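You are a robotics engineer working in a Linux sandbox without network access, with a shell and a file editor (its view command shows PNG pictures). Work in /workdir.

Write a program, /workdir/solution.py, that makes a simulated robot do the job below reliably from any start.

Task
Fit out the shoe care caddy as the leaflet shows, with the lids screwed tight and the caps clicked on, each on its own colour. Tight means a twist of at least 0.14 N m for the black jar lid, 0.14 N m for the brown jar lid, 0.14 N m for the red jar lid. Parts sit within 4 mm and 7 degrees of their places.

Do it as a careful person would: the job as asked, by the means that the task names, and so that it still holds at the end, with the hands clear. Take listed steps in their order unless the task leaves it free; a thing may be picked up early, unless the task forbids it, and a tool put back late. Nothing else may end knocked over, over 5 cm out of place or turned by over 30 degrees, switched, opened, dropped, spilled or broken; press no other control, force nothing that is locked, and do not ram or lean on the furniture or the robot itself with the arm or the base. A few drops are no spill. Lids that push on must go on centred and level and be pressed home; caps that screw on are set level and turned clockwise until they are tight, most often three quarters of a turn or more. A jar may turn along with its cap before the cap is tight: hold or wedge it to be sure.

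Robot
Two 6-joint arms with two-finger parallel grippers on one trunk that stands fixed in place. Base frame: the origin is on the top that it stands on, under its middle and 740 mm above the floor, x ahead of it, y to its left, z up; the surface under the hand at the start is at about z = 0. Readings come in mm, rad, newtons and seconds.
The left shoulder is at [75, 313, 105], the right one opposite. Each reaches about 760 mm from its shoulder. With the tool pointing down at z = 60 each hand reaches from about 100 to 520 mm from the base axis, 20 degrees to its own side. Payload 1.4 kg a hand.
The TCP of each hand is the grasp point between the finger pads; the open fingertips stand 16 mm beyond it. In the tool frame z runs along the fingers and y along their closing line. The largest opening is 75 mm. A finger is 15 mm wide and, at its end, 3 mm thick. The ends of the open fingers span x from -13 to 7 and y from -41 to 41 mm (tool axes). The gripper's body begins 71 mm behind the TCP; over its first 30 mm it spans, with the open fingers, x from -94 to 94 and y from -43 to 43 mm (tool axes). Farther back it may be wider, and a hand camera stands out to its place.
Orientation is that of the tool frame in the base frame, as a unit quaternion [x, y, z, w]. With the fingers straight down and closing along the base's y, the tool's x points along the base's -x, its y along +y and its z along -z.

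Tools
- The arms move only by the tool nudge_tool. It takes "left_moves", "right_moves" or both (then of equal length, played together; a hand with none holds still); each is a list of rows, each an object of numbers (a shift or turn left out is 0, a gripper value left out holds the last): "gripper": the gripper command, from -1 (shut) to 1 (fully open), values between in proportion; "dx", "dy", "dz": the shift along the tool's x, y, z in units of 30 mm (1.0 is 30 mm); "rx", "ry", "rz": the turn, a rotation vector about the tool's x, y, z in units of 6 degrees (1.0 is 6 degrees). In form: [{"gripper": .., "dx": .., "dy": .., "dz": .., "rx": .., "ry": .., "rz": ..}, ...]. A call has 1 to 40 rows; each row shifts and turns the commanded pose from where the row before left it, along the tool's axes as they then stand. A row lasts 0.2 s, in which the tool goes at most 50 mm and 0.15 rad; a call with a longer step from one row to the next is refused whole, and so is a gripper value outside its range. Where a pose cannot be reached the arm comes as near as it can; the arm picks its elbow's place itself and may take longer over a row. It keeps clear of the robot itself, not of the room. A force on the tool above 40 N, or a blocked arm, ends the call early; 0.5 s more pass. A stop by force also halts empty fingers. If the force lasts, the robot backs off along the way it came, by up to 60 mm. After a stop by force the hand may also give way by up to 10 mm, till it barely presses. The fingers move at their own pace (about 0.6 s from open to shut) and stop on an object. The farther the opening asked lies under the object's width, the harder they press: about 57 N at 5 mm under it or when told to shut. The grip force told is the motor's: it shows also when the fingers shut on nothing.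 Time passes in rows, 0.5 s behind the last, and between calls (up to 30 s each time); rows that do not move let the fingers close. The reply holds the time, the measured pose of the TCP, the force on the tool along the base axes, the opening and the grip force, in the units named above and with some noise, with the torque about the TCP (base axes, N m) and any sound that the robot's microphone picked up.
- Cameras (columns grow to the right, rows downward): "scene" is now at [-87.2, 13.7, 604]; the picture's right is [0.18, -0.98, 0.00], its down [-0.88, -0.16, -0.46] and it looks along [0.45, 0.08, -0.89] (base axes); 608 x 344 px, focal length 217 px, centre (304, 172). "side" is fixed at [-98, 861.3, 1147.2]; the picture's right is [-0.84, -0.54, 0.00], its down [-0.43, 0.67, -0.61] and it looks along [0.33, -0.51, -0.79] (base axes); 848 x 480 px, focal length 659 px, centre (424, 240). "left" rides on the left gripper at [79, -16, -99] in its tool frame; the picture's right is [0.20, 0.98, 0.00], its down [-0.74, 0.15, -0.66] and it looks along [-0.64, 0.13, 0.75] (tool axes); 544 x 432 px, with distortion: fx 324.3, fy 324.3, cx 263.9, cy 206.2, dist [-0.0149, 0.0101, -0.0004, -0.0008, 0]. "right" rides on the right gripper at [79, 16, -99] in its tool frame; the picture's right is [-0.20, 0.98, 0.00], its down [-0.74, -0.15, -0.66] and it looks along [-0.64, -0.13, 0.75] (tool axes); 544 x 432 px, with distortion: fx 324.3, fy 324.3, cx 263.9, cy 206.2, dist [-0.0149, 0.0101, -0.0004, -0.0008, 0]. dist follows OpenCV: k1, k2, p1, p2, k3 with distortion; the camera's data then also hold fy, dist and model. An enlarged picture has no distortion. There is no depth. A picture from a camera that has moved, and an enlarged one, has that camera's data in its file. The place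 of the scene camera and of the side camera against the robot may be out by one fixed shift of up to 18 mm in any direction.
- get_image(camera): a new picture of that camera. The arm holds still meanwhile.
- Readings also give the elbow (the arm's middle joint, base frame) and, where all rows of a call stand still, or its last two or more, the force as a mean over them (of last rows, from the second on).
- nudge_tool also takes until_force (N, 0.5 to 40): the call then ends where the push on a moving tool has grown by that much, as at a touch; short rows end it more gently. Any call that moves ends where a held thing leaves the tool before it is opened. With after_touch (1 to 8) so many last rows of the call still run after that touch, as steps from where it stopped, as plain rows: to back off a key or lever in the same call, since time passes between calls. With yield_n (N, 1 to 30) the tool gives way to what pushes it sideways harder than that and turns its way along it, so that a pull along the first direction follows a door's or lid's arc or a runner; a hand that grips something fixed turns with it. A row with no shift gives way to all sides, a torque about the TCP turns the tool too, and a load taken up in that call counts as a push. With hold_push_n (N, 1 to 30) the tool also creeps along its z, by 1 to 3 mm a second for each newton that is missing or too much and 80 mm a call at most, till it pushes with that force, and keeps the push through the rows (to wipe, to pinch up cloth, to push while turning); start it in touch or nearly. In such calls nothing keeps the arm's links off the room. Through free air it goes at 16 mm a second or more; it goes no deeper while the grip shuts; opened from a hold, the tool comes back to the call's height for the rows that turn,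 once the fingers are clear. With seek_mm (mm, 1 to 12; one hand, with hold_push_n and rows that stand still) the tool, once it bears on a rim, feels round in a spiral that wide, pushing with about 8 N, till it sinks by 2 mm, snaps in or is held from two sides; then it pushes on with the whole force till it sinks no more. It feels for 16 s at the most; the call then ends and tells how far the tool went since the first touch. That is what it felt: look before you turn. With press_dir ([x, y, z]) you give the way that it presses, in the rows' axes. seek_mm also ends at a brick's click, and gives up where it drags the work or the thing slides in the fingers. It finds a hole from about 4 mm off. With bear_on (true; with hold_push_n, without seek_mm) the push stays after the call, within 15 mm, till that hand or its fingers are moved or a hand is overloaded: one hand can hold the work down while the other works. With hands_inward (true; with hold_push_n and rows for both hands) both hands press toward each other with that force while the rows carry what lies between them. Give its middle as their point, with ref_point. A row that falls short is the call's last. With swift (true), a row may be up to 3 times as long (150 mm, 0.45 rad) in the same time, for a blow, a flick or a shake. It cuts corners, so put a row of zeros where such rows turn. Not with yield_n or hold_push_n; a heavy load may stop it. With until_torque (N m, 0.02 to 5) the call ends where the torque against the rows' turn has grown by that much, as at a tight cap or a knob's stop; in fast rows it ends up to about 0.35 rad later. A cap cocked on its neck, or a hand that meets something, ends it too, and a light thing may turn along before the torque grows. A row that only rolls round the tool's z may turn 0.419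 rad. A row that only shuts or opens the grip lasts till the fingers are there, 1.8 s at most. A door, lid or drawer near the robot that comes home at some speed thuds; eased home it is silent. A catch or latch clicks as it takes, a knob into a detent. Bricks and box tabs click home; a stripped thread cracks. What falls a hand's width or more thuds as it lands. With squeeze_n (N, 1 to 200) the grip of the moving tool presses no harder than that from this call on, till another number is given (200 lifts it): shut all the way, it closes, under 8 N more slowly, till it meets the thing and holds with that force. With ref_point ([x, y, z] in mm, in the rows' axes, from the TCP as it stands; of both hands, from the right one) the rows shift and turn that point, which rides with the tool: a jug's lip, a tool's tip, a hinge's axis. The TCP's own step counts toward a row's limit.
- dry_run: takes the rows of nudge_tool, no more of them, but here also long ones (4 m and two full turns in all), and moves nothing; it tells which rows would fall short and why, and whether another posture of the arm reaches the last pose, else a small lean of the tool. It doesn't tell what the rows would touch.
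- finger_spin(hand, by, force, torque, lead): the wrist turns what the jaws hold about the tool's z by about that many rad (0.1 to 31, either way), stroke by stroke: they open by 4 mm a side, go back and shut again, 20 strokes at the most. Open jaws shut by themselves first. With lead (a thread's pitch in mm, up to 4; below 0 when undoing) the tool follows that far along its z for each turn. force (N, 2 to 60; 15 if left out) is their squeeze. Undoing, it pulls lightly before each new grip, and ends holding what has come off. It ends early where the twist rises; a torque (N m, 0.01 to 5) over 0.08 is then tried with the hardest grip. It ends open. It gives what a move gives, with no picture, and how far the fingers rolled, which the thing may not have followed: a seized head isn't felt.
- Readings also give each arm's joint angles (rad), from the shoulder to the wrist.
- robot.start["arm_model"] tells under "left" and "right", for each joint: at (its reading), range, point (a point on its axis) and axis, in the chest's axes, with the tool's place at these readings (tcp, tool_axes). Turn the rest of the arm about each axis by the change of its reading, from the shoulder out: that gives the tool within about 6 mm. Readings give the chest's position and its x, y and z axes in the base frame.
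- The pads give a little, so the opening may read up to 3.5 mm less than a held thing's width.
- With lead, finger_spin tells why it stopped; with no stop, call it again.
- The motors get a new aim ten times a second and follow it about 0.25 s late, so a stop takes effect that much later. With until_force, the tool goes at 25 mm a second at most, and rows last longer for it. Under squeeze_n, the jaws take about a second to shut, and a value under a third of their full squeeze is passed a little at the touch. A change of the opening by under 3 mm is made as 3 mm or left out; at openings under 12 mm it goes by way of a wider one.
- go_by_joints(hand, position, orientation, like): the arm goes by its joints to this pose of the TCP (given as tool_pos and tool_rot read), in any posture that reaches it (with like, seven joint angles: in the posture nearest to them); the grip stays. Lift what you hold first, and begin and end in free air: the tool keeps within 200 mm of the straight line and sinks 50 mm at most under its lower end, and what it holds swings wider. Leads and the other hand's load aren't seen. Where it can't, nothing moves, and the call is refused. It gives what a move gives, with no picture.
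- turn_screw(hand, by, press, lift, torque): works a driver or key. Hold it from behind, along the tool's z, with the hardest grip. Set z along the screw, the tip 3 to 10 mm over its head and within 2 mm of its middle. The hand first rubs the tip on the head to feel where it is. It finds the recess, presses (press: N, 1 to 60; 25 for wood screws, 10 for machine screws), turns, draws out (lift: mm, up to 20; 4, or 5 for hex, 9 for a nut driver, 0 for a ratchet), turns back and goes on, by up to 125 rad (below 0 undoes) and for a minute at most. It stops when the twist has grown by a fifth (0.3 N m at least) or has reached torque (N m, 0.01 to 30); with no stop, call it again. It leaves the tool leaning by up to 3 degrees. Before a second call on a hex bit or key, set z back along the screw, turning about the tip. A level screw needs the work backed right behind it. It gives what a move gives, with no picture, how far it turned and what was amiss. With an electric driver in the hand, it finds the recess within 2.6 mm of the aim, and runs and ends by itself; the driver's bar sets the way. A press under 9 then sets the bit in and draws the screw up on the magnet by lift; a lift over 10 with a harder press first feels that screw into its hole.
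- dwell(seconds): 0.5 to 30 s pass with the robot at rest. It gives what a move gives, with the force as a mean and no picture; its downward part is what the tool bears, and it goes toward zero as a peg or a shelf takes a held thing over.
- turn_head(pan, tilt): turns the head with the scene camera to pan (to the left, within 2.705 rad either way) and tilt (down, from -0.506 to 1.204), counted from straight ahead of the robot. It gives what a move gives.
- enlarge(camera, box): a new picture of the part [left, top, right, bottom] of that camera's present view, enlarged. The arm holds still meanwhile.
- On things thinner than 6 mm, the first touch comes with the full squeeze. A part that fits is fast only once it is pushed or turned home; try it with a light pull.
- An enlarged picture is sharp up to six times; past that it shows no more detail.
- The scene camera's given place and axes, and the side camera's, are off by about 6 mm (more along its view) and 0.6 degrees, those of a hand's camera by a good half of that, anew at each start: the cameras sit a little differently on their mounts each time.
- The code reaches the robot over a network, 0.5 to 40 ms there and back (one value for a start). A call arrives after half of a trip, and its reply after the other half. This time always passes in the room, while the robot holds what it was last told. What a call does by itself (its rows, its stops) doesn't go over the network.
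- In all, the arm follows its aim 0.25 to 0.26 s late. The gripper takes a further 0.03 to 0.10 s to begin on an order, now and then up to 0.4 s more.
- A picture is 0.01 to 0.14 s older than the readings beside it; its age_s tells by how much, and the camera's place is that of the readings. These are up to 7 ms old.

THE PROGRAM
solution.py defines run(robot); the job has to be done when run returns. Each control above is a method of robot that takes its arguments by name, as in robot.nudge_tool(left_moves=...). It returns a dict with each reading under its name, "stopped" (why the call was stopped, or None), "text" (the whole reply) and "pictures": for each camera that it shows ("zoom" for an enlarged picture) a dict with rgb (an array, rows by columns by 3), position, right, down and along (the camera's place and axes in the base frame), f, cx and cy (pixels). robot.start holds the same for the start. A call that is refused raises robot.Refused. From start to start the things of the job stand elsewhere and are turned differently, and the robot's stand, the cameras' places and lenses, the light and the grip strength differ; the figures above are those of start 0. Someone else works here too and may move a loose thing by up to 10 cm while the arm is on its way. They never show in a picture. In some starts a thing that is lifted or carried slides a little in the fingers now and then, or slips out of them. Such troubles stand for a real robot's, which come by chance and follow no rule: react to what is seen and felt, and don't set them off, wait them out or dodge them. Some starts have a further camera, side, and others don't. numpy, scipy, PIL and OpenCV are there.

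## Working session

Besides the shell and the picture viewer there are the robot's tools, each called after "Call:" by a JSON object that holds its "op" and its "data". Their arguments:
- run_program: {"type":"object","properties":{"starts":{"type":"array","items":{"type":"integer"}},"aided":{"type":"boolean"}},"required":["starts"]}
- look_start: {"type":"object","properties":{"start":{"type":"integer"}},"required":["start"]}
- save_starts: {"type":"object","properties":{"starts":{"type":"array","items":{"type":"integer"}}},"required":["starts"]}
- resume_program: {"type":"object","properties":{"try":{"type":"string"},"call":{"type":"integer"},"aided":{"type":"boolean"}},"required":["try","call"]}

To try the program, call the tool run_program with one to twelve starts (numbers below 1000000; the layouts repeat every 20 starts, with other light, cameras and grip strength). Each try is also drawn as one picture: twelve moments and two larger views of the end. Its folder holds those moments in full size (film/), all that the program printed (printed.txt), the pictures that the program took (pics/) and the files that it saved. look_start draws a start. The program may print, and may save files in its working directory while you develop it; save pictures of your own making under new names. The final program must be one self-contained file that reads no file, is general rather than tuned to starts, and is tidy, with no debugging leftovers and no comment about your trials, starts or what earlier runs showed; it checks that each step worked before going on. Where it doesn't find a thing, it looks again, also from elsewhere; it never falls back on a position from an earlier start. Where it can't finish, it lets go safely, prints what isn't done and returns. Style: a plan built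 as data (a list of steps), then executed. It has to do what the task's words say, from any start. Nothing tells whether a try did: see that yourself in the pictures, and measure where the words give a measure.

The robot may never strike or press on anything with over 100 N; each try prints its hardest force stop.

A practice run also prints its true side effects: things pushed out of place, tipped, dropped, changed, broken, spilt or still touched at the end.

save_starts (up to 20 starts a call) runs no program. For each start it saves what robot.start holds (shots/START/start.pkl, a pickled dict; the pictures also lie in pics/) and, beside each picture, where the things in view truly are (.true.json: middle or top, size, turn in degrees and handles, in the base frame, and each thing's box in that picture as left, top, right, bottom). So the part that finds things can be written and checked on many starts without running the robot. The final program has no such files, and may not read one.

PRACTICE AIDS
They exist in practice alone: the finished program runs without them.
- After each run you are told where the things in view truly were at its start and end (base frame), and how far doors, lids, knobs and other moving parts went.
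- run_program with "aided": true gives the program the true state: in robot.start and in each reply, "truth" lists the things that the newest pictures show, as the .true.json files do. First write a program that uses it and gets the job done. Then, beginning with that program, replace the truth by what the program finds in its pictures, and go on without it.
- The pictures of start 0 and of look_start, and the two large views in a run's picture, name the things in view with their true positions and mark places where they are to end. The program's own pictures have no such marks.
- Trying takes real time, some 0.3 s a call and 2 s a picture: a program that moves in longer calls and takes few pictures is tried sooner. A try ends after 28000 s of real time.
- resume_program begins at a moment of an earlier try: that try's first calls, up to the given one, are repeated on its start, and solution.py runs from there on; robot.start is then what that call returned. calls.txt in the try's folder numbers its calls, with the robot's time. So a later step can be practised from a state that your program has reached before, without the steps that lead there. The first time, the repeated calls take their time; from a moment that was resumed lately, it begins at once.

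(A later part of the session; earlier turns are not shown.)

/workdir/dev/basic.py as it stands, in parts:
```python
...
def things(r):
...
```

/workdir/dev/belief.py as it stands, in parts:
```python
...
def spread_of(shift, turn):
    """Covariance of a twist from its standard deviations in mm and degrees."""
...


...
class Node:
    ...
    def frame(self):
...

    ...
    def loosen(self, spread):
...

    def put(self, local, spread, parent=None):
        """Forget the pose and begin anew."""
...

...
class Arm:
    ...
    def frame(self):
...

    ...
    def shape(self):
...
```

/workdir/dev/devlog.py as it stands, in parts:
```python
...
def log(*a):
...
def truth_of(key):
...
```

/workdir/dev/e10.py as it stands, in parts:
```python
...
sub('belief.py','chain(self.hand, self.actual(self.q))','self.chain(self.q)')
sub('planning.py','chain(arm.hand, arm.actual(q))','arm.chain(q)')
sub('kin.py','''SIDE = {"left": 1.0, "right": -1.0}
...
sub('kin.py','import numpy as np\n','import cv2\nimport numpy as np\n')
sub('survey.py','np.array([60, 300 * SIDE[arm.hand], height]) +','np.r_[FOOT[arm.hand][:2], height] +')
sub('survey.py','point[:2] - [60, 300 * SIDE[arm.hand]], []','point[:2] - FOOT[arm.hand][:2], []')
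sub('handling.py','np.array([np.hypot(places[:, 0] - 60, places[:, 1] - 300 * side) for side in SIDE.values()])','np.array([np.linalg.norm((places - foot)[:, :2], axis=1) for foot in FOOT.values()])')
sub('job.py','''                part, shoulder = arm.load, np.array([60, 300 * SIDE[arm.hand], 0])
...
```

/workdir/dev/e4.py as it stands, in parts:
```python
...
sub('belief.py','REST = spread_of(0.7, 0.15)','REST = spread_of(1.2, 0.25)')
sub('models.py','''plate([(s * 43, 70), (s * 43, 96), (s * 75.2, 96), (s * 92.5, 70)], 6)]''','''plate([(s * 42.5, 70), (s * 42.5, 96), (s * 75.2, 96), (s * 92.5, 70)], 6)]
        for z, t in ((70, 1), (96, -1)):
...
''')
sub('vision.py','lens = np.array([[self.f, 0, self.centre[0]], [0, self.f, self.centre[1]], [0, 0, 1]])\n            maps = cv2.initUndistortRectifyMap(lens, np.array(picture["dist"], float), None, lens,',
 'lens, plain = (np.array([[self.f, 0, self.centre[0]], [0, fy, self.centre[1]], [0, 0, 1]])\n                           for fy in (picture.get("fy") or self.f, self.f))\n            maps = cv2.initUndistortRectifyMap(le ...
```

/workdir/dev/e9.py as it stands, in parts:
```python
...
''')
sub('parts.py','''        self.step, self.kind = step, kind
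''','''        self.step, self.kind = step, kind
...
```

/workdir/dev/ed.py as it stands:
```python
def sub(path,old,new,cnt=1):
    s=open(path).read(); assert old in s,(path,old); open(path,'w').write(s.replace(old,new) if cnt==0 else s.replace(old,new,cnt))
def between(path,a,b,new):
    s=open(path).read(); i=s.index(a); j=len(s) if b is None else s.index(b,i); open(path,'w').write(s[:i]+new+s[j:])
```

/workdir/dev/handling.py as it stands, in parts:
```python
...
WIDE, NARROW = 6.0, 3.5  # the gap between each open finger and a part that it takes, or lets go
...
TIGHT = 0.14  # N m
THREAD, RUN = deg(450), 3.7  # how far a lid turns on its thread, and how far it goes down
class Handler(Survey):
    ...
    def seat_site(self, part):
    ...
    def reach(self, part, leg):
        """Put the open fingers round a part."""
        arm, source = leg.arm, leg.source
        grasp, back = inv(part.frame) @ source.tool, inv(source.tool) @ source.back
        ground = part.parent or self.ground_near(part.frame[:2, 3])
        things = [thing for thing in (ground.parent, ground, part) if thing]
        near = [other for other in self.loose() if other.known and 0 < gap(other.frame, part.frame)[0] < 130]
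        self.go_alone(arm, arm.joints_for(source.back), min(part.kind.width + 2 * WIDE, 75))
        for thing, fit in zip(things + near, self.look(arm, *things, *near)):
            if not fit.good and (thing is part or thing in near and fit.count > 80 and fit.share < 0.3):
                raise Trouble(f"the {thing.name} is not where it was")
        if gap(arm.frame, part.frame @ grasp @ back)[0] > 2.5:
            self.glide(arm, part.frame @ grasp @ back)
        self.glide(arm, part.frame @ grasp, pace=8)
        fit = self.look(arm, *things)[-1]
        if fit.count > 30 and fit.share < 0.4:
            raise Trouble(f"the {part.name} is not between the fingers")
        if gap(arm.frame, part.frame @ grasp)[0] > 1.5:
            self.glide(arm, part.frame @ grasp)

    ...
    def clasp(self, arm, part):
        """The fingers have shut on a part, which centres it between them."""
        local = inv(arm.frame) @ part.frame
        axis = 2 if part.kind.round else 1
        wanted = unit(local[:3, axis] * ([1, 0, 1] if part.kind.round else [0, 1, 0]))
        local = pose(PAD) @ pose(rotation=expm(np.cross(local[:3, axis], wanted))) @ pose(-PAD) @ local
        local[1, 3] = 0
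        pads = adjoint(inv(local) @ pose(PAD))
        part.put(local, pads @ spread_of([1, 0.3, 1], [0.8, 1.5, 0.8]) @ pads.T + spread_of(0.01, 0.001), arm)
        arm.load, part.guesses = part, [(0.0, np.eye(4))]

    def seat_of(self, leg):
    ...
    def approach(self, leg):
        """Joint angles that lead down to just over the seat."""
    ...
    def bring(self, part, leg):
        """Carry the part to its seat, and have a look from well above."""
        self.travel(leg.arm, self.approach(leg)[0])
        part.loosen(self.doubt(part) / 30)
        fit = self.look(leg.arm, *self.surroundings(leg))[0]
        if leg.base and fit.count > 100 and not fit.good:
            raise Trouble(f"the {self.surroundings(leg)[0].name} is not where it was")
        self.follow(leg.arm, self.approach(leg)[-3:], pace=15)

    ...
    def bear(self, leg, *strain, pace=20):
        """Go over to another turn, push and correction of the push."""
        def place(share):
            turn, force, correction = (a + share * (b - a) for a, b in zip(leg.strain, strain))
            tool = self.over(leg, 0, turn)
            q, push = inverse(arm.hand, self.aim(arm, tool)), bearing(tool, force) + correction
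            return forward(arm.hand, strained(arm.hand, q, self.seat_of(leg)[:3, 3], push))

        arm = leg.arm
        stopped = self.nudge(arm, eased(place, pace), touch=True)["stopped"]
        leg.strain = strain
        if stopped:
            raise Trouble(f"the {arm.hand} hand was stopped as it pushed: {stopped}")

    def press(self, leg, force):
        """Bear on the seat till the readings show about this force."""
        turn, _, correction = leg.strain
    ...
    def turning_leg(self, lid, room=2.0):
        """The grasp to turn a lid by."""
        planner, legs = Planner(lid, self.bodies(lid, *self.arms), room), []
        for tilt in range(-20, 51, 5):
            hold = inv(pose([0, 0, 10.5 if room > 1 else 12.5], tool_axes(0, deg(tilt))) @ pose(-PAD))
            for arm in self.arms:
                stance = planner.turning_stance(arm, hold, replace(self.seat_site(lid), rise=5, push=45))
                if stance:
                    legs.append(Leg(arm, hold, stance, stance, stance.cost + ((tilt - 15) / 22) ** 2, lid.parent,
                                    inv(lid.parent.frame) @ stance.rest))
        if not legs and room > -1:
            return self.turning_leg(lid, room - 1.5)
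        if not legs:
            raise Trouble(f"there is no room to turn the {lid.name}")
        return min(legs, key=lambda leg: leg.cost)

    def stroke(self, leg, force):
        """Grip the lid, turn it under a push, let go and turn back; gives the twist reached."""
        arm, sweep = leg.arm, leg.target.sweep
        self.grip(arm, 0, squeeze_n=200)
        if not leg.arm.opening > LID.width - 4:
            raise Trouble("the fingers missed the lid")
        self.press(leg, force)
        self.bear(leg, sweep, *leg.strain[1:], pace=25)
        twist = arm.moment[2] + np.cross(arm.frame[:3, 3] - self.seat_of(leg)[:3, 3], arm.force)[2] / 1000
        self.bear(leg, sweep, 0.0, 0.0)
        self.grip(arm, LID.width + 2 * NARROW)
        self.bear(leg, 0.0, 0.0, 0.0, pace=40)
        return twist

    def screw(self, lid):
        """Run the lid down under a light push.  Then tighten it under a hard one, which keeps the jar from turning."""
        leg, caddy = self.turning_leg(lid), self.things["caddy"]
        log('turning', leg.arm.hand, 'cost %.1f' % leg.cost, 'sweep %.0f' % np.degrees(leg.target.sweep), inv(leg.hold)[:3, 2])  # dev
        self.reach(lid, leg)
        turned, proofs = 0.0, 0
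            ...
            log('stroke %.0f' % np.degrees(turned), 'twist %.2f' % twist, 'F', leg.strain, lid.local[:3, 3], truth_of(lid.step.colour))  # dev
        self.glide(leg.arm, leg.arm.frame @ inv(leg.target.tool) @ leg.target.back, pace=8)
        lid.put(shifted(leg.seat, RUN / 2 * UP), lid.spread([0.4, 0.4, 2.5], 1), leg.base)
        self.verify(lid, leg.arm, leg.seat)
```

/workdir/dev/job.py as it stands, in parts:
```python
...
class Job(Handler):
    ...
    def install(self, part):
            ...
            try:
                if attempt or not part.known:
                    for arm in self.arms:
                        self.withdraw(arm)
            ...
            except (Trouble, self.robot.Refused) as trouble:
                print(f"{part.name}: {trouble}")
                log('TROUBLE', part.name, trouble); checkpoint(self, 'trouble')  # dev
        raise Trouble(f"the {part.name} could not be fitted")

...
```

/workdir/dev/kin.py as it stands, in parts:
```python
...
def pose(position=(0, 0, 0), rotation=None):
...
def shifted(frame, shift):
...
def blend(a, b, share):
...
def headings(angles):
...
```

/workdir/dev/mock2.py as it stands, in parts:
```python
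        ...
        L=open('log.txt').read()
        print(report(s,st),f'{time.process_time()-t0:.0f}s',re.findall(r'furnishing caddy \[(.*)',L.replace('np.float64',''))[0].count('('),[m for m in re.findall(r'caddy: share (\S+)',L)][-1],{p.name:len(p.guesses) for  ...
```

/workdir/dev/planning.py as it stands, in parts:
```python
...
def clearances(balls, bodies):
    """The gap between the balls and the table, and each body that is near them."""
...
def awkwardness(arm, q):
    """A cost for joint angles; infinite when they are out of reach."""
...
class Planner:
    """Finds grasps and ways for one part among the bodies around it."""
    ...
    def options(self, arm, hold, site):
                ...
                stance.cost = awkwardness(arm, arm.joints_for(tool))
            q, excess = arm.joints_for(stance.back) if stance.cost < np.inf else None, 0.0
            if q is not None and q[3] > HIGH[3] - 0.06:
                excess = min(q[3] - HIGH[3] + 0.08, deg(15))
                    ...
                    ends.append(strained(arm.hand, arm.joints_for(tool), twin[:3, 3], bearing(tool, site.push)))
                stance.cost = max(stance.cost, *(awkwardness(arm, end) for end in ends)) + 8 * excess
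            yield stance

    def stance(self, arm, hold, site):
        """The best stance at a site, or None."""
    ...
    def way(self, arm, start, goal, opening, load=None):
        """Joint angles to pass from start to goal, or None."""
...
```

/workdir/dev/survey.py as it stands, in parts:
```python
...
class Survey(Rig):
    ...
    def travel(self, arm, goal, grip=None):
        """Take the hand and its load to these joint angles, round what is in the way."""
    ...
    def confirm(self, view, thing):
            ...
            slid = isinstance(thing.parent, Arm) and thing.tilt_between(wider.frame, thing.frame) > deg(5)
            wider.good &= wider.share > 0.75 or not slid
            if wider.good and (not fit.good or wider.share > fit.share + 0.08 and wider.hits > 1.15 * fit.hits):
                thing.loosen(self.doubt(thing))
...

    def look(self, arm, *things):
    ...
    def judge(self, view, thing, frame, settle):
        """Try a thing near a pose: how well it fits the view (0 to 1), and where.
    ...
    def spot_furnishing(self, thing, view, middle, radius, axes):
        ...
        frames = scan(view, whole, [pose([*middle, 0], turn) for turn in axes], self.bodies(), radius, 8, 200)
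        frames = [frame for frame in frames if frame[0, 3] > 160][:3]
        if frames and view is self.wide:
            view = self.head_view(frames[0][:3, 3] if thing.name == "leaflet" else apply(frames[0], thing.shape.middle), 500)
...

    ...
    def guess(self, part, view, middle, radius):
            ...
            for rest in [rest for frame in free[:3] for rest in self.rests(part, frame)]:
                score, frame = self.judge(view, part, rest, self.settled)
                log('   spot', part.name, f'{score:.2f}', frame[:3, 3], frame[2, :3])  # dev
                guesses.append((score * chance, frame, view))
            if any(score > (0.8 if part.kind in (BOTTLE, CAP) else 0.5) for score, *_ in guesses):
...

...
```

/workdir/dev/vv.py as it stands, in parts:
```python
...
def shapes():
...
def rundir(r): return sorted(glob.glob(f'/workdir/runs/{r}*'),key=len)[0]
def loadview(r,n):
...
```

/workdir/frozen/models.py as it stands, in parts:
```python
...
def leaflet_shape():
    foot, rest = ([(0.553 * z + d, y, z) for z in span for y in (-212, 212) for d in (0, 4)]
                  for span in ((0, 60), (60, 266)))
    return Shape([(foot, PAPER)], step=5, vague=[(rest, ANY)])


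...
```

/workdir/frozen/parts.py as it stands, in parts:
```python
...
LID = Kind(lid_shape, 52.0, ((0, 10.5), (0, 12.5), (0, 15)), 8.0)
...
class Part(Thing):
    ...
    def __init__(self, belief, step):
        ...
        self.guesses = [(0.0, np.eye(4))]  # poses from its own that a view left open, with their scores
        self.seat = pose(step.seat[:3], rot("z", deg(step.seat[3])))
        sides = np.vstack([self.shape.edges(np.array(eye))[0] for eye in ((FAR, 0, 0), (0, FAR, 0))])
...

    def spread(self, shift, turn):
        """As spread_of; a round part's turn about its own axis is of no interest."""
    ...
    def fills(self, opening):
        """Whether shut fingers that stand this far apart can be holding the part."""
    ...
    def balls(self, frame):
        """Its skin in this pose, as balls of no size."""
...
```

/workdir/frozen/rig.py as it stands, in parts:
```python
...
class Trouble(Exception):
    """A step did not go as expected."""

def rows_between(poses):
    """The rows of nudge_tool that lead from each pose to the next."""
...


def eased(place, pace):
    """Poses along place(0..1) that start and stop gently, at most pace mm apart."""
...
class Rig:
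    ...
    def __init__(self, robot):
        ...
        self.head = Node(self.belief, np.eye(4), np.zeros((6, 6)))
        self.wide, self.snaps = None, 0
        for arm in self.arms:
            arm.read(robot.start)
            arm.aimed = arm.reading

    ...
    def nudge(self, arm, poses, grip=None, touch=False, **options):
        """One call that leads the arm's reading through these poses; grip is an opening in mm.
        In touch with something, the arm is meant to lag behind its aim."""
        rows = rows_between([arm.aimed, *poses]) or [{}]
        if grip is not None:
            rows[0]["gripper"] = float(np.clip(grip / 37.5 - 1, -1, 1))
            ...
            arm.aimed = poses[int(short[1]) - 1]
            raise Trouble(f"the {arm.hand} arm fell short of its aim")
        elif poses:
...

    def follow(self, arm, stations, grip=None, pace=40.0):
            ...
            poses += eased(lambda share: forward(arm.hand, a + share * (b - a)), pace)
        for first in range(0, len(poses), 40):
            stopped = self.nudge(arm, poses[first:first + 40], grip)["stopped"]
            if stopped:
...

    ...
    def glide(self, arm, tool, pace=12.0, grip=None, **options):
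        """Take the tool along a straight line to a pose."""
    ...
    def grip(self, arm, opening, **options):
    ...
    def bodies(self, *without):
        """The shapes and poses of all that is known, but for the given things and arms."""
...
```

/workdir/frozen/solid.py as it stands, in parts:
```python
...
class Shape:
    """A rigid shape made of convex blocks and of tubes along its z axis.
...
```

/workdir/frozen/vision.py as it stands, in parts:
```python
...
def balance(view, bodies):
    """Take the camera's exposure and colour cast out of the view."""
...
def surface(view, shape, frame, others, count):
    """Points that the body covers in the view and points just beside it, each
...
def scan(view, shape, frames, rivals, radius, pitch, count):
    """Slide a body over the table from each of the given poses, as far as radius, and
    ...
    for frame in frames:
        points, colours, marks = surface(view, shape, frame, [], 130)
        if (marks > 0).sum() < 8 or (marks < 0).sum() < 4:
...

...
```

View /workdir/pics/m.png

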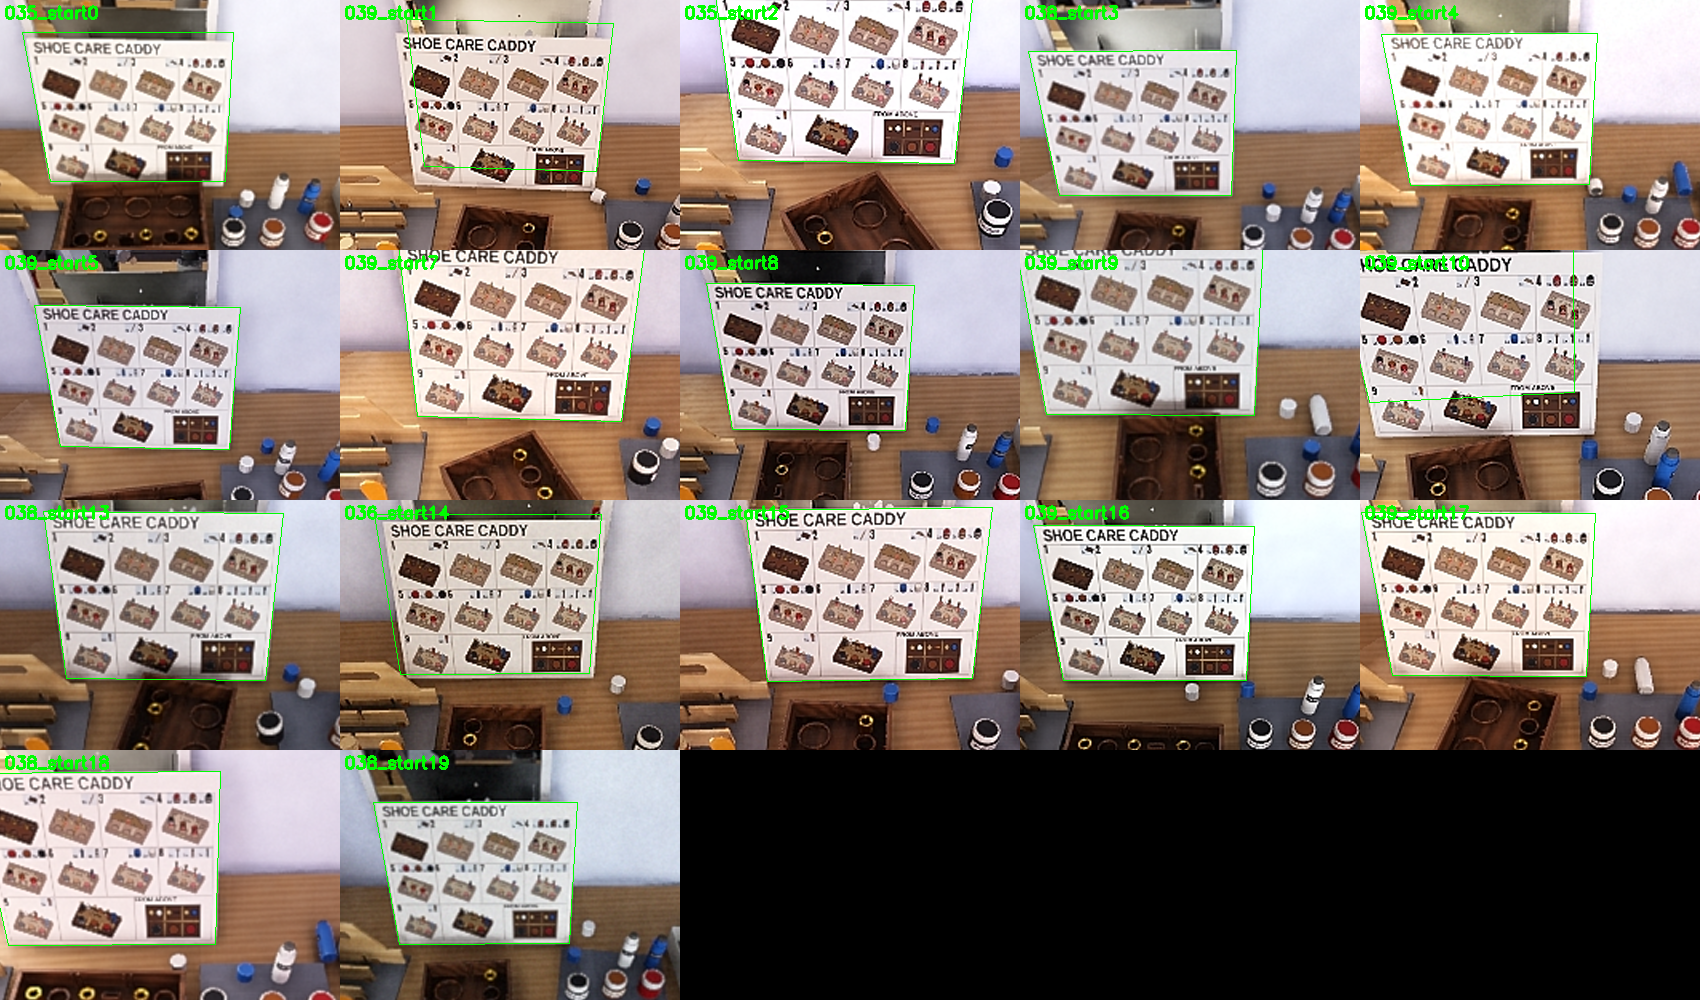

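```bash
cd /workdir/dev; export OMP_NUM_THREADS=1; for r in 035_start0 035_start2 036_start14 038_start3 038_start13 038_start18 038_start19 039_start1 039_start4 039_start5 039_start7 039_start8 039_start9 039_start10 039_start15 039_start16 039_start17; do echo -n "$r "; grep "^furnishing" ../runs/$r/log.txt | head -6 | sed -E 's/furnishing //; s/, array\([^)]*\)//g; s/np.float64//g; s/[()]//g' | tr '\n' ' '; echo; done; cat mock2.py | head -50
```

```text
035_start0 caddy [0.36, 0.36, 0.36, 0.24, 0.24, 0.24] rack [0.71, 0.71, 0.71] mat [0.43, 0.43, 0.43] low tub [0.29, 0.27, 0.29] high tub [0.3, 0.3, 0.3] leaflet [0.59, 0.59, 0.59] 
035_start2 caddy [0.8, 0.8, 0.8, 0.42, 0.42, 0.45] rack [0.82, 0.83, 0.82] mat [0.53, 0.52, 0.53] low tub [0.21, 0.2, 0.21] high tub [0.31, 0.34, 0.35] leaflet [0.66, 0.66, 0.5] 
036_start14 caddy [0.58, 0.29, 0.59, 0.3, 0.58, 0.3] rack [0.75, 0.75, 0.75] mat [0.53, 0.53, 0.53] low tub [0.21, 0.21, 0.21] high tub [0.33, 0.33, 0.33] leaflet [0.68, 0.68, 0.68] 
038_start3 rack [0.53, 0.54, 0.52] caddy [0.71, 0.39, 0.71, 0.39, 0.71, 0.14] mat [0.43, 0.43, 0.43] low tub [0.26, 0.26, 0.26] high tub [0.31, 0.3, 0.27] leaflet [0.37, 0.71, 0.41] 
038_start13 rack [0.48, 0.48, 0.47] caddy [0.29, 0.53, 0.28, 0.53, 0.28, 0.51] mat [0.37, 0.37, 0.37] low tub [0.25, 0.25, 0.25] high tub [0.42, 0.42, 0.42] leaflet [0.59, 0.33, 0.59] 
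038_start18 rack [0.56, 0.44, 0.55] caddy [0.34, 0.36, 0.15, 0.66, 0.65, 0.17] mat [0.47, 0.47, 0.47] low tub [0.27, 0.27, 0.27] high tub [0.22, 0.29, 0.22] leaflet [0.64, 0.23, 0.65] 
038_start19 rack [0.48, 0.65, 0.47] caddy [0.66, 0.34, 0.34, 0.34, 0.66, 0.66] mat [0.48, 0.48, 0.48] low tub [0.21, 0.21, 0.21] high tub [0.3, 0.33, 0.33] leaflet [0.71, 0.71, 0.71] 
039_start1 rack [0.84, 0.84, 0.84] caddy [0.75, 0.75, 0.42, 0.42, 0.42, 0.75] mat [0.57, 0.57, 0.57] low tub [0.22, 0.22, 0.22] high tub [0.28, 0.28, 0.28] leaflet [0.27, 0.28, 0.27] 
039_start4 rack [0.69, 0.72, 0.73] caddy [0.72, 0.39, 0.39, 0.39, 0.72, 0.72] mat [0.46, 0.45, 0.46] low tub [0.19, 0.2, 0.18] high tub [0.26, 0.26, 0.26] leaflet [0.6, 0.3, 0.6] 
039_start5 rack [0.73, 0.74, 0.74] caddy [0.38, 0.38, 0.38, 0.71, 0.71, 0.71] mat [0.48, 0.48, 0.48] low tub [0.22, 0.22, 0.22] high tub [0.15, 0.15, 0.23] leaflet [0.26, 0.65, 0.41] 
039_start7 rack [0.75, 0.72, 0.66] caddy [0.42, 0.46, 0.46, 0.81, 0.81, 0.81] mat [0.47, 0.47, 0.47] low tub [0.22, 0.24, 0.24] high tub [0.38, 0.38, 0.38] leaflet [0.66, 0.66, 0.66] 
039_start8 rack [0.73, 0.71, 0.73] caddy [0.66, 0.65, 0.66, 0.35, 0.35, 0.36] mat [0.51, 0.51, 0.51] low tub [0.25, 0.25, 0.25] high tub [0.34, 0.34, 0.34] leaflet [0.68, 0.0, 0.0] 
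039_start9 rack [0.6, 0.57, 0.59] caddy [0.39, 0.7, 0.39, 0.7, 0.39, 0.7] mat [0.44, 0.44, 0.44] low tub [0.3, 0.3, 0.3] high tub [0.29, 0.29, 0.29] leaflet [0.61, 0.61, 0.61] 
039_start10 rack [0.75, 0.75, 0.76] caddy [0.76, 0.76, 0.76, 0.42, 0.42, 0.42] mat [0.4, 0.4, 0.41] low tub [0.25, 0.25, 0.25] high tub [0.34, 0.23, 0.34] leaflet [0.38, 0.22, 0.27] 
039_start15 rack [0.17, 0.37, 0.31] caddy [0.6, 0.3, 0.3, 0.3, 0.6, 0.6] mat [0.48, 0.48, 0.48] low tub [0.28, 0.28, 0.28] high tub [0.19, 0.2, 0.21] leaflet [0.65, 0.23, 0.23] 
039_start16 rack [0.62, 0.61, 0.68] caddy [0.38, 0.17, 0.18, 0.68, 0.16, 0.19] mat [0.43, 0.43, 0.43] low tub [0.26, 0.18, 0.26] high tub [0.3, 0.3, 0.3] leaflet [0.67, 0.67, 0.3] 
039_start17 rack [0.73, 0.73, 0.73] caddy [0.68, 0.68, 0.37, 0.38, 0.37, 0.69] mat [0.48, 0.48, 0.48] low tub [0.27, 0.23, 0.23] high tub [0.26, 0.26, 0.26] leaflet [0.65, 0.65, 0.3] 
"""replay the head part of the survey from logged views"""
from vv import *
from job import *
from p3 import scene
class Mock:
    Refused=KeyError
    def __init__(s,run,st):
        s.start=pickle.load(open(f'/workdir/shots/{st%20}/start.pkl','rb')); s.r=dict(s.start); s.L=[]
        for n in range(3,12):
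            p=loadview(run,n)[1]
            if p['rgb'].shape[1]==608: s.L.append(p)
    def nudge_tool(s,**k):
        for h in SIDE:
            T=pose(s.r[h+'_tool_pos'],Rotation.from_quat(s.r[h+'_tool_rot']).as_matrix())
            for row in k.get(h+'_moves',[]): T=nudged(T,np.array([row.get(n,0) for n in 'dx dy dz rx ry rz'.split()])*np.repeat([30,deg(6)],3))
            s.r[h+'_tool_pos']=T[:3,3]; s.r[h+'_tool_rot']=Rotation.from_matrix(T[:3,:3]).as_quat()
        return s.r
    def turn_head(s,**k): return s.r
    def get_image(s,camera): return {'pictures':{'scene':s.L[0]}}
    def enlarge(s,camera,box):
        w=s.L[0]; z=608/(box[2]-box[0]); f=w['f']*z; cx=(w['cx']-box[0])*z; cy=(w['cy']-box[1])*z
        def warp(p):
            k=p['f']/f; M=np.array([[k,0,p['cx']-0.5-k*(cx-0.5)],[0,k,p['cy']-0.5-k*(cy-0.5)]])
            fl=cv2.INTER_CUBIC|cv2.WARP_INVERSE_MAP
            return cv2.warpAffine(p['rgb'],M,(608,344),flags=fl),cv2.warpAffine(np.ones((344,608),np.uint8),M,(608,344),flags=cv2.INTER_NEAREST|cv2.WARP_INVERSE_MAP)>0
        out=warp(w)[0].astype(np.float32)
        for im,m in sorted((warp(p) for p in s.L[1:]),key=lambda e:e[1].sum()):
            m=cv2.erode(m.astype(np.uint8),np.ones((3,3)))>0
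            if m.sum()>100: out[m]=im[m]*(np.median(out[m],0)/np.median(im[m],0))
        return {'pictures':{'zoom':{**w,'rgb':out.clip(0,255).astype(np.uint8),'f':f,'cx':cx,'cy':cy}}}
def report(j,st):
    _,T,fr=scene(st%20); E=[]
    for p in [j.things['caddy']]+j.loose():
        k=[n for n in T if n.startswith(p.name.split()[0]) and n.endswith(p.name.split()[-1])] if p.name!='caddy' else ['shoe care caddy']
        m=apply(p.frame,p.shape.middle); tilt=np.degrees(np.arccos(min(p.frame[2,2],1)))
        E.append((p,m-T[k[0]]['centre'],tilt,T[k[0]]['tilt']) if k else (p,None,tilt,m))
    med=np.median([e[1] for e in E if e[1] is not None],0)*[1,1,0]; out=[]
    for p,e,t,tt in E:
        if not p.known: out.append(p.name+' MISSING')
        elif e is None: out.append(f'{p.name} {tt.round()} t{t:.0f}')
        elif np.abs(e-med).max()>6 or abs(t-tt)>4: out.append(f'{p.name} err {(e-med).round()} tilt {t:.0f}/{tt}')
    return re.sub(r' +',' ',f'{st} {out}')
import re,shutil
if __name__=='__main__':
    for st in eval(sys.argv[2]):
        d=f'/workdir/runs/m{st}_'; shutil.rmtree(d,ignore_errors=True); os.makedirs(d); os.chdir(d); D.f=None; D.views=0; D.on=True
        s=Job(Mock(f'{sys.argv[1]}_start{st}',st)); s.calibrate=lambda arm:None; s.inspect=lambda p:None; t0=time.process_time(); s.survey()
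        L=open('log.txt').read()
        print(report(s,st),f'{time.process_time()-t0:.0f}s',re.findall(r'furnishing caddy \[(.*)',L.replace('np.float64',''))[0].count('('),[m for m in re.findall(r'caddy: share (\S+)',L)][-1],{p.name:len(p.guesses) for p in s.loose() if len(p.guesses)>1},flush=True)
```

```bash
cd /workdir/dev; export OMP_NUM_THREADS=1; cat > l2.py <<'E'
from l1 import *
def sheet(h):
    foot, rest = ([(0.553 * z + d, y, z) for z in span for y in (-212, 212) for d in (0, 4)] for span in ((0, h), (h, 266)))
    return Shape([(foot, PAPER)], step=5, vague=[(rest, ANY)])
S=shapes()
for r in runs:
    if not os.path.exists(f'{rundir(r)}/v/12.pkl'): continue
    v,p,f=loadview(r,3); q=loadview(r,9)[1]; v.frame=q['frame']; fr=loadview(r,12)[1]['things']['leaflet']
    B=[(S[k],f) for k,f in q['things'].items() if k!='leaflet']; balance(v,B)
    print(r,fr[:2,3].round(),end=' ')
    for h in (60,150,260):
        F=scan(v,sheet(h),[pose([470,80,0],t) for t in headings(range(-6,7,6))],B,140,8,200)
        print('|',*[f[:2,3].round().astype(int) for f in F[:3]],end=' ')
    print()
E
python l2.py
```

```text
035_start0 [528. 118.] | [606 152] [606  56] [534 128] | [510 104] [534 168] [558 128] | [534 200] [534 168] [542 112] 
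039_start1 [569.  39.] | [606  64] [582  88] [606  96] | [486  48] [510  40] [534  48] | [478 120] [502 104] [478  48] 
035_start2 [537.  47.] | [502  32] [510 176] [566  56] | [510  40] [550  56] [510 112] | [526 -32] [534  96] [526  48] 
038_start3 [498. 155.] | [590 176] [470 144] [598 216] | [470 152] [534 160] [502 208] | [502 208] [510 168] [502 160] 
039_start4 [517. 111.] | [494 104] [606 128] [550 112] | [494 104] [550 112] [470 112] | [526 200] [518 200] [518 168] 
039_start5 [483. 109.] | [454  96] [582 128] [454 160] | [454 104] [510 104] [462 168] | [510 104] [494 192] [486 168] 
039_start7 [534.  10.] | [502   0] [606   8] [606  56] | [502   8] [566   8] [526  64] | [558  24] [566   8] [534  72] 
039_start8 [540. 108.] | [510  96] [510 184] [542 216] | [510 112] [558  88] [462 104] | [566  80] [542  24] [542 192] 
039_start9 [540. 117.] | [574 120] [510 104] [606 128] | [518 120] [550 128] [574 120] | [558 120] [542 200] [526 120] 
039_start10 [581. 153.] | [558 136] [558 104] [446 112] | [446 112] [470 120] [510 120] | [494 200] [494 136] [502 112] 
038_start13 [521.  38.] | [598  80] [494  32] [598 -24] | [502  40] [550  48] [542  24] | [510  32] [494  40] [542  40] 
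036_start14 [533.  70.] | [510  56] [510  16] [566  64] | [510  56] [566  64] [494  64] | [558  64] [542 -16] [526  64] 
039_start15 [514.  -7.] | [486  -8] [606   8] [526  -8] | [494  -8] [542  -8] [478  48] | [606 152] [606 -56] [606  40] 
039_start16 [524. 120.] | [494 104] [470 136] [606 136] | [494 104] [478 120] [494 128] | [518 112] [510 128] [542 136] 
039_start17 [524. 121.] | [494 112] [494  72] [494 176] | [494 120] [486  88] [542 104] | [494 120] [534 208] [446 120] 
038_start18 [472. 157.] | [558 184] [446 144] [558 216] | [446 152] [502 160] [470 216] | [478 208] [454 160] [598   8] 
038_start19 [514. 104.] | [494  96] [494  48] [494 152] | [494 104] [470 104] [470  96] | [526 120] [534 104] [518 120] 
```

```bash
cd /workdir/dev; export OMP_NUM_THREADS=1; python - <<'E'
from ed import *
sub('vision.py','surface(view, shape, frame, [], 130)','surface(view, shape, frame, [], max(130, shape.radius ** 2 / 50))')
E
sed -i 's/for h in (60,150,260)/for h in (30,60,130)/' l2.py; time python l2.py
```

```text
035_start0 [528. 118.] | [606 152] [558 112] [542 216] | [606 152] [606 152] [606 168] | [550 152] [534 112] [542 104] 
039_start1 [569.  39.] | [502  56] [510  48] [510  88] | [590  88] [598  80] [606   8] | [502  48] [502  56] [494  40] 
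035_start2 [537.  47.] | [534  48] [534  56] [534  88] | [534  48] [526  56] [606  96] | [534  48] [518  32] [526  56] 
038_start3 [498. 155.] | [494 152] [494 192] [494 168] | [574 200] [494 152] [574 200] | [494 152] [486 144] [478 160] 
039_start4 [517. 111.] | [518 112] [518  80] [510 120] | [518 112] [510 120] [598 152] | [518 112] [502 120] [502 104] 
039_start5 [483. 109.] | [478 112] [486 104] [486 160] | [486 104] [566 144] [478 112] | [478 104] [462 112] [470  96] 
039_start7 [534.  10.] | [534   0] [534  64] [534 120] | [606  56] [534   8] [606  32] | [534   8] [526  16] [518   0] 
039_start8 [540. 108.] | [542 104] [542 152] [542 184] | [542 104] [542 208] [542 152] | [526 104] [534  96] [518 112] 
039_start9 [540. 117.] | [542 120] [542 216] [542 168] | [542 120] [606 160] [606 176] | [526 104] [542 120] [526 128] 
039_start10 [581. 153.] | [478 120] [478 160] [574 152] | [550 160] [558 168] [558  88] | [470 120] [470 112] [478 168] 
038_start13 [521.  38.] | [526  32] [510  40] [606  72] | [606  72] [526  40] [598  80] | [526  40] [510  48] [510  24] 
036_start14 [533.  70.] | [542  64] [534  24] [534  72] | [542  64] [534  72] [534  56] | [542  64] [526  72] [518  48] 
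039_start15 [514.  -7.] | [518   0] [518  56] [518 112] | [494   0] [518   0] [598  16] | [502  -8] [502 -16] [494   8] 
039_start16 [524. 120.] | [526 120] [510 120] [518 144] | [526 120] [526 168] [526 192] | [526 120] [510 104] [526 168] 
039_start17 [524. 121.] | [526 120] [518 144] [526  48] | [526 120] [502 128] [518 176] | [526 120] [518 112] [502 128] 
038_start18 [472. 157.] | [470 160] [470 208] [574 144] | [558 136] [470 160] [542 208] | [470 160] [454 144] [470 208] 
038_start19 [514. 104.] | [502 104] [494 112] [502  96] | [502 104] [494 112] [502 160] | [502 104] [494 112] [502  96] 
real	0m5.328s
user	0m5.002s
sys	0m0.332s
```

```bash
cd /workdir/runs; for r in 038_start1 038_start3 038_start13 038_start18 038_start19 039_start*; do echo -n "$r: "; grep -h "^stroke\|^turning" $r/log.txt | awk '/^turning/{printf " || %s sw%s ",substr($2,1,1),$6} /^stroke/{if($2>440) printf "%s ",$4}'; echo; done | cut -c1-230; W=140 ../dev/lg 039_start5 | grep -A14 "^stroke 440" | grep "^#\|stroke" | head -14
```

```text
038_start1:  || r sw50 0.12 0.22 0.13 0.23  || r sw40 0.14 0.16 0.16  || r sw50 0.05 0.21 0.19 
038_start3:  || l sw80 0.17 0.15 0.17  || l sw50 0.09 0.25 0.18  || r sw40 0.12 0.17 0.23 
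038_start13:  || r sw60 0.18 0.16  || l sw50 0.16 0.24 0.21  || r sw60 0.14 0.13 0.38 0.23 
038_start18:  || r sw30  || l sw40 0.17 0.12 0.20  || l sw50 0.12 0.29 0.22  || r sw70 0.15 0.18 0.19 
038_start19:  || l sw70 0.21 0.23  || l sw40 0.23 0.17 0.12  || r sw50 0.15 0.21 0.18 
039_start1:  || r sw50 0.01 0.19 0.32  || r sw40 0.16 0.18 0.23  || r sw50 0.11 0.23 0.25 
039_start10: 
039_start15:  || l sw70 0.13 0.17 0.25  || r sw40 0.25 0.26 0.26  || r sw50 0.14 0.19 0.21 
039_start16:  || r sw30 0.08 0.25 0.28 0.21  || l sw50 0.21 0.16 0.17  || r sw60 0.29 0.28 
039_start17:  || l sw90 0.09 0.30 0.28  || l sw50 0.13 0.17 0.21  || r sw50 0.18 0.15 0.21 0.21 
039_start4:  || l sw70 0.16 0.25  || l sw40 0.18 0.22 0.18  || r sw50 0.12 0.25 0.20 
039_start5:  || r sw40 0.10  || r sw40  || r sw40  || r sw40 
039_start7:  || l sw60 0.20 0.23  || r sw60 0.17 0.31  || r sw90 0.13 0.22 0.19  || r sw50 0.13 0.20 0.24 
039_start8:  || r sw60 0.19 0.15 0.31  || l sw60 0.19 0.22  || l sw90 0.20 0.20 0.24 
039_start9:  || l sw70 0.22 0.28  || l sw60 0.17 0.30  || l sw60 0.15 0.26 0.19 
stroke 440 twist 0.12 F (0.0, 0.0, 0.0) [-0.42 -0.79 34.6] [169.0, 190.0, 31.0] y-69 t0 [169.0, 190.0, 50.0] y-37 t0
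#289 t=567.2 r n=1 {'squeeze_n': 200} g=0.0 tool=[162.59 183.46 53.81] F=[0.6 1.6 0.9] M=[-0.03 0.01 0.02] w=51.0 ff=58.5 
#290 t=569.0 r n=6 tool=[160.47 177.72 42.29] F=[-2.1 -3.3 22.3] M=[0.08 -0.13 0.02] w=51.0 ff=57.8 
#291 t=570.0 r n=2 tool=[160.55 176.7 39.58] F=[-2.4 -1.5 27.1] M=[0.16 -0.37 -0.01] w=51.0 ff=57.9 
#292 t=573.2 r n=13 tool=[159.99 183.99 41.38] F=[-2.3 -0.8 27.] M=[-0.01 -0.3 0.11] w=51.0 ff=58.3 
#293 t=574.9 r n=6 tool=[160.54 187.8 54.65] F=[-0.4 2. 1.6] M=[-0.03 0.06 0.04] w=51.0 ff=58.0 
#294 t=575.9 r n=1 g=59.0 tool=[160.54 187.08 54.19] F=[-0.6 -0.9 -0.3] M=[0.03 0. -0.01] w=58.9 ff=0.1 
#295 t=578.0 r n=8 tool=[162.81 182.51 54.43] F=[-0.2 1.4 -0.5] M=[-0.01 0.01 0.02] w=58.9 ff=0.0 
stroke 480 twist 0.10 F (0.0, 0.0, 0.0) [0. -0. 34.3] [169.0, 190.0, 31.0] y-93 t0 [169.0, 190.0, 50.0] y-76 t0
#297 t=580.1 r n=1 {'squeeze_n': 200} g=0.0 tool=[162.59 182.72 54.21] F=[0.6 0.9 0.3] M=[0. -0.03 0.] w=50.4 ff=58.0 
#298 t=581.9 r n=6 tool=[160.57 177.1 43.07] F=[-3.7 -2. 23.7] M=[0.2 -0.33 -0.01] w=50.4 ff=57.7 
```

```bash
cd /workdir/dev; export OMP_NUM_THREADS=1; grep -n "radius \*\* 2 / 50" vision.py | cut -c1-140; cat > e11.py <<'E'
from ed import *
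sub('models.py','((0, 60), (60, 266))','((0, 130), (130, 266))')
sub('survey.py','''        frames = [frame for frame in frames if frame[0, 3] > 160][:3]
''','''        frames = [frame for frame in frames if frame[0, 3] > 160][:5]
''')
sub('survey.py','''                score, frame = self.judge(view, part, rest, self.settled)
''','''                score, frame = self.judge(view, part, rest, self.settled)
                score *= clearances(part.balls(frame), rivals).min() > -7
''')
sub('survey.py','''            wider.good &= wider.share > 0.75 or not slid
''','''            wider.good &= wider.share > 0.75 and wider.merit > wider.share - 0.02 or not slid
''')
between('rig.py','        rows = rows_between([arm.aimed, *poses]) or [{}]','        if grip is not None:','''        if poses and np.max(np.divide(gap(arm.aimed, poses[0]), [48, 0.145])) > 1:
            poses = [*eased(lambda share: blend(arm.aimed, poses[0], share), 45), *poses[1:]]
        rows = rows_between([arm.aimed, *poses]) or [{}]
''')
sub('rig.py','''            raise Trouble(f"the {arm.hand} arm fell short of its aim")''','''            raise Short(arm, int(short[1]) / len(poses))''')
sub('rig.py','''def rows_between''','''class Short(Trouble):
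    """An arm could go only a share of its way."""

    def __init__(self, arm, share):
        super().__init__(f"the {arm.hand} arm fell short of its aim")
        self.share = share


def rows_between''')
sub('rig.py','''        for first in range(0, len(poses), 40):
            stopped = self.nudge(arm, poses[first:first + 40], grip)["stopped"]''','''        for first in range(0, len(poses), 36):
            stopped = self.nudge(arm, poses[first:first + 36], grip)["stopped"]''')
# shunned stances
sub('parts.py','''        self.seat = pose(''','''        self.shunned = []  # the arms and tool poses with which something went wrong
        self.turned = 0.0  # how far it has been screwed on
        self.seat = pose(''')
sub('planning.py','''                stance.cost = max(stance.cost, *(awkwardness(arm, end) for end in ends)) + 8 * excess
''','''                stance.cost = max(stance.cost, *(awkwardness(arm, end) for end in ends)) + 8 * excess
                stance.cost += sum(4 * np.exp(-np.sum(np.divide(gap(tool, other), [25, deg(25)]) ** 2))
                                   for culprit, other in self.part.shunned if culprit is arm)
''')
sub('rig.py','''        self.wide, self.snaps = None, 0
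''','''        self.wide, self.snaps = None, 0
        self.at_work = None  # the arm and the pose of its tool in the present move
''')
sub('handling.py','''        grasp, back = inv(part.frame) @ source.tool, inv(source.tool) @ source.back
''','''        grasp, back = inv(part.frame) @ source.tool, inv(source.tool) @ source.back
        self.at_work = arm, source.tool
''')
sub('handling.py','''        self.travel(leg.arm, self.approach(leg)[0])
''','''        self.travel(leg.arm, self.approach(leg)[0])
        self.at_work = leg.arm, leg.target.tool
''')
sub('job.py','''                print(f"{part.name}: {trouble}")
''','''                print(f"{part.name}: {trouble}")
                part.shunned += [self.at_work] if self.at_work else []
''')
sub('job.py','''            try:
                if attempt or not part.known:''','''            try:
                self.at_work = None
                if attempt or not part.known:''')
sub('handling.py','''        for thing, fit in zip(things + near, self.look(arm, *things, *near)):
            if not fit.good and (thing is part or thing in near and fit.count > 80 and fit.share < 0.3):
                raise Trouble(f"the {thing.name} is not where it was")
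''','''        for thing, fit in zip(things + near, self.look(arm, *things, *near)):
            unseen = fit.count > 80 and fit.share < 0.3
            if not fit.good and (thing is part and not isinstance(part.parent, Part) or thing in (part, *near) and unseen):
                raise Trouble(f"the {thing.name} is not where it was")
''')
sub('handling.py','if fit.count > 30 and fit.share < 0.4:','if fit.count > 30 and fit.share < 0.3:')
sub('handling.py','''        arm.load, part.guesses = part, [(0.0, np.eye(4))]''','''        arm.load, part.guesses, part.turned = part, [(0.0, np.eye(4))], 0.0''')
between('handling.py','        arm = leg.arm\n        stopped = self.nudge(arm, eased(place','        if stopped:','''        arm = leg.arm
        try:
            stopped = self.nudge(arm, eased(place, pace), touch=True)["stopped"]
        except Short as short:
            leg.strain = tuple(a + short.share * (b - a) for a, b in zip(leg.strain, strain))
            raise
        leg.strain = strain
''')
between('handling.py','    def stroke(self','        self.glide(leg.arm, leg.arm.frame @ inv(leg.target.tool) @ leg.target.back, pace=8)\n        lid.put(','''    def stroke(self, lid, leg, force):
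        """Grip the lid, turn it under a push, let go and turn back; gives the twist reached."""
        arm = leg.arm
        self.grip(arm, 0, squeeze_n=200)
        if not lid.fills(arm.opening):
            raise Trouble(f"the fingers missed the {lid.name}")
        self.press(leg, force)
        try:
            self.bear(leg, leg.target.sweep, *leg.strain[1:], pace=25)
        except Short:
            leg.target.sweep = leg.strain[0] - deg(6)
        turn = leg.strain[0]
        twist = arm.moment[2] + np.cross(arm.frame[:3, 3] - self.seat_of(leg)[:3, 3], arm.force)[2] / 1000
        lid.turned += turn
        self.bear(leg, turn, 0.0, 0.0)
        self.grip(arm, LID.width + 2 * NARROW)
        self.bear(leg, 0.0, 0.0, 0.0, pace=40)
        return twist

    def screw(self, lid):
        """Run the lid down under a light push.  Then tighten it under a hard one, which keeps the jar from turning."""
        leg, caddy, proofs = self.turning_leg(lid), self.things["caddy"], 0
        log('turning', leg.arm.hand, 'cost %.1f' % leg.cost, 'sweep %.0f' % np.degrees(leg.target.sweep), inv(leg.hold)[:3, 2])  # dev
        self.reach(lid, leg)
        limit = max(lid.turned, THREAD) + THREAD
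        while proofs < 2 or lid.turned < THREAD + deg(70):
            if lid.turned > limit or leg.target.sweep < deg(15):
                raise Trouble(f"the {lid.name} doesn't get tight")
            beyond = lid.turned + leg.target.sweep - THREAD
            twist = self.stroke(lid, leg, np.interp(beyond, deg([-130, -50, 100, 250]), [10, 28, 30, 33]))
            proofs += lid.turned > THREAD and twist > 1.1 * TIGHT
            leg.seat[2, 3] = lid.seat[2, 3] - RUN * min(lid.turned / THREAD, 1)
            lid.put(leg.seat.copy(), lid.spread([0.5, 0.5, 0.8], 0.5), leg.base)
            caddy.loosen(spread_of([1, 1, 0], [0, 0, 0.3]))
            fit = self.look(leg.arm, caddy, lid)[0]
            if fit.count > 100 and not fit.good:
                raise Trouble("the caddy has moved")
            log('stroke %.0f' % np.degrees(lid.turned), 'twist %.2f' % twist, 'F', leg.strain, lid.local[:3, 3], truth_of(lid.step.colour))  # dev
''')
sub('handling.py','''        planner, legs = Planner(lid, self.bodies(lid, *self.arms), room), []
''','''        planner, legs = Planner(lid, self.bodies(lid, *self.arms), room), []
        site = replace(self.seat_site(lid), rise=5, push=45)
        site.rest = shifted(site.rest, -RUN * min(lid.turned / THREAD, 1) * UP)
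''')
sub('handling.py','replace(self.seat_site(lid), rise=5, push=45))\n                if stance','site)\n                if stance')
E
python e11.py; sed -n '/def withdraw/,/self.park/p' job.py; W=200 ./lg 039_start5 | grep -A12 "TROUBLE black lid the right arm fell short" | cut -c1-170 | tail -14
```

```text
348:        points, colours, marks = surface(view, shape, frame, [], max(130, shape.radius ** 2 / 50))
    def withdraw(self, arm):
        """Take a hand out of where it was at work, with what it holds."""
        self.glide(arm, arm.frame)
        if not arm.load and 3 < arm.opening < 70 and arm.squeezing:
            self.grip(arm, arm.opening + 2 * NARROW)
        if arm.load:
            self.follow(arm, Planner(arm.load, []).ladder(arm, arm.q, arm.opening, (arm.load, arm.load.local))[0][1:5], pace=10)
        self.park(arm)
--
TROUBLE black lid the right arm fell short of its aim
=== checkpoint 398 trouble
#399 t=728.7 l n=1 tool=[31.56 696.03 234.7] F=[0.2 -0.1 -0.7] M=[-0.01 0.01 0.01] w=59.4 ff=0.0 
#400 t=730.6 r n=7 tool=[161.5 186.81 54.81] F=[-3. -0.9 13.5] M=[-0.3 0.14 -0.06] w=50.6 ff=57.3 
#401 t=731.6 r n=1 g=57.6 tool=[158.79 182.79 44.67] F=[-0.6 -0.8 0.4] M=[0. -0.05 0.] w=57.6 ff=0.1 
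TROUBLE black lid there is no free way for the right arm
=== checkpoint 401 trouble
#402 t=732.4 l n=1 tool=[31.56 696.03 234.7] F=[-0.3 -0.1 0.] M=[0.01 -0.04 -0.02] w=59.4 ff=0.1 
#403 t=733.4 r n=2 tool=[157.37 183.75 39.69] F=[-0.4 3.5 3.2] M=[-0.16 0. 0.] w=57.5 ff=0.1 
#404 t=742.3 r n=40 tool=[268.01 -664.34 233.79] F=[0.3 -0.4 -1.2] M=[0.01 -0.02 -0.01] w=57.6 ff=0.1 
TROUBLE black lid row 1 steps farther than a row can; nothing moved
=== checkpoint 405 trouble
#406 t=743.1 l n=1 tool=[31.66 696.03 234.7] F=[0. -0.4 -0.5] M=[-0.03 -0.02 0.] w=59.4 ff=0.1 
```

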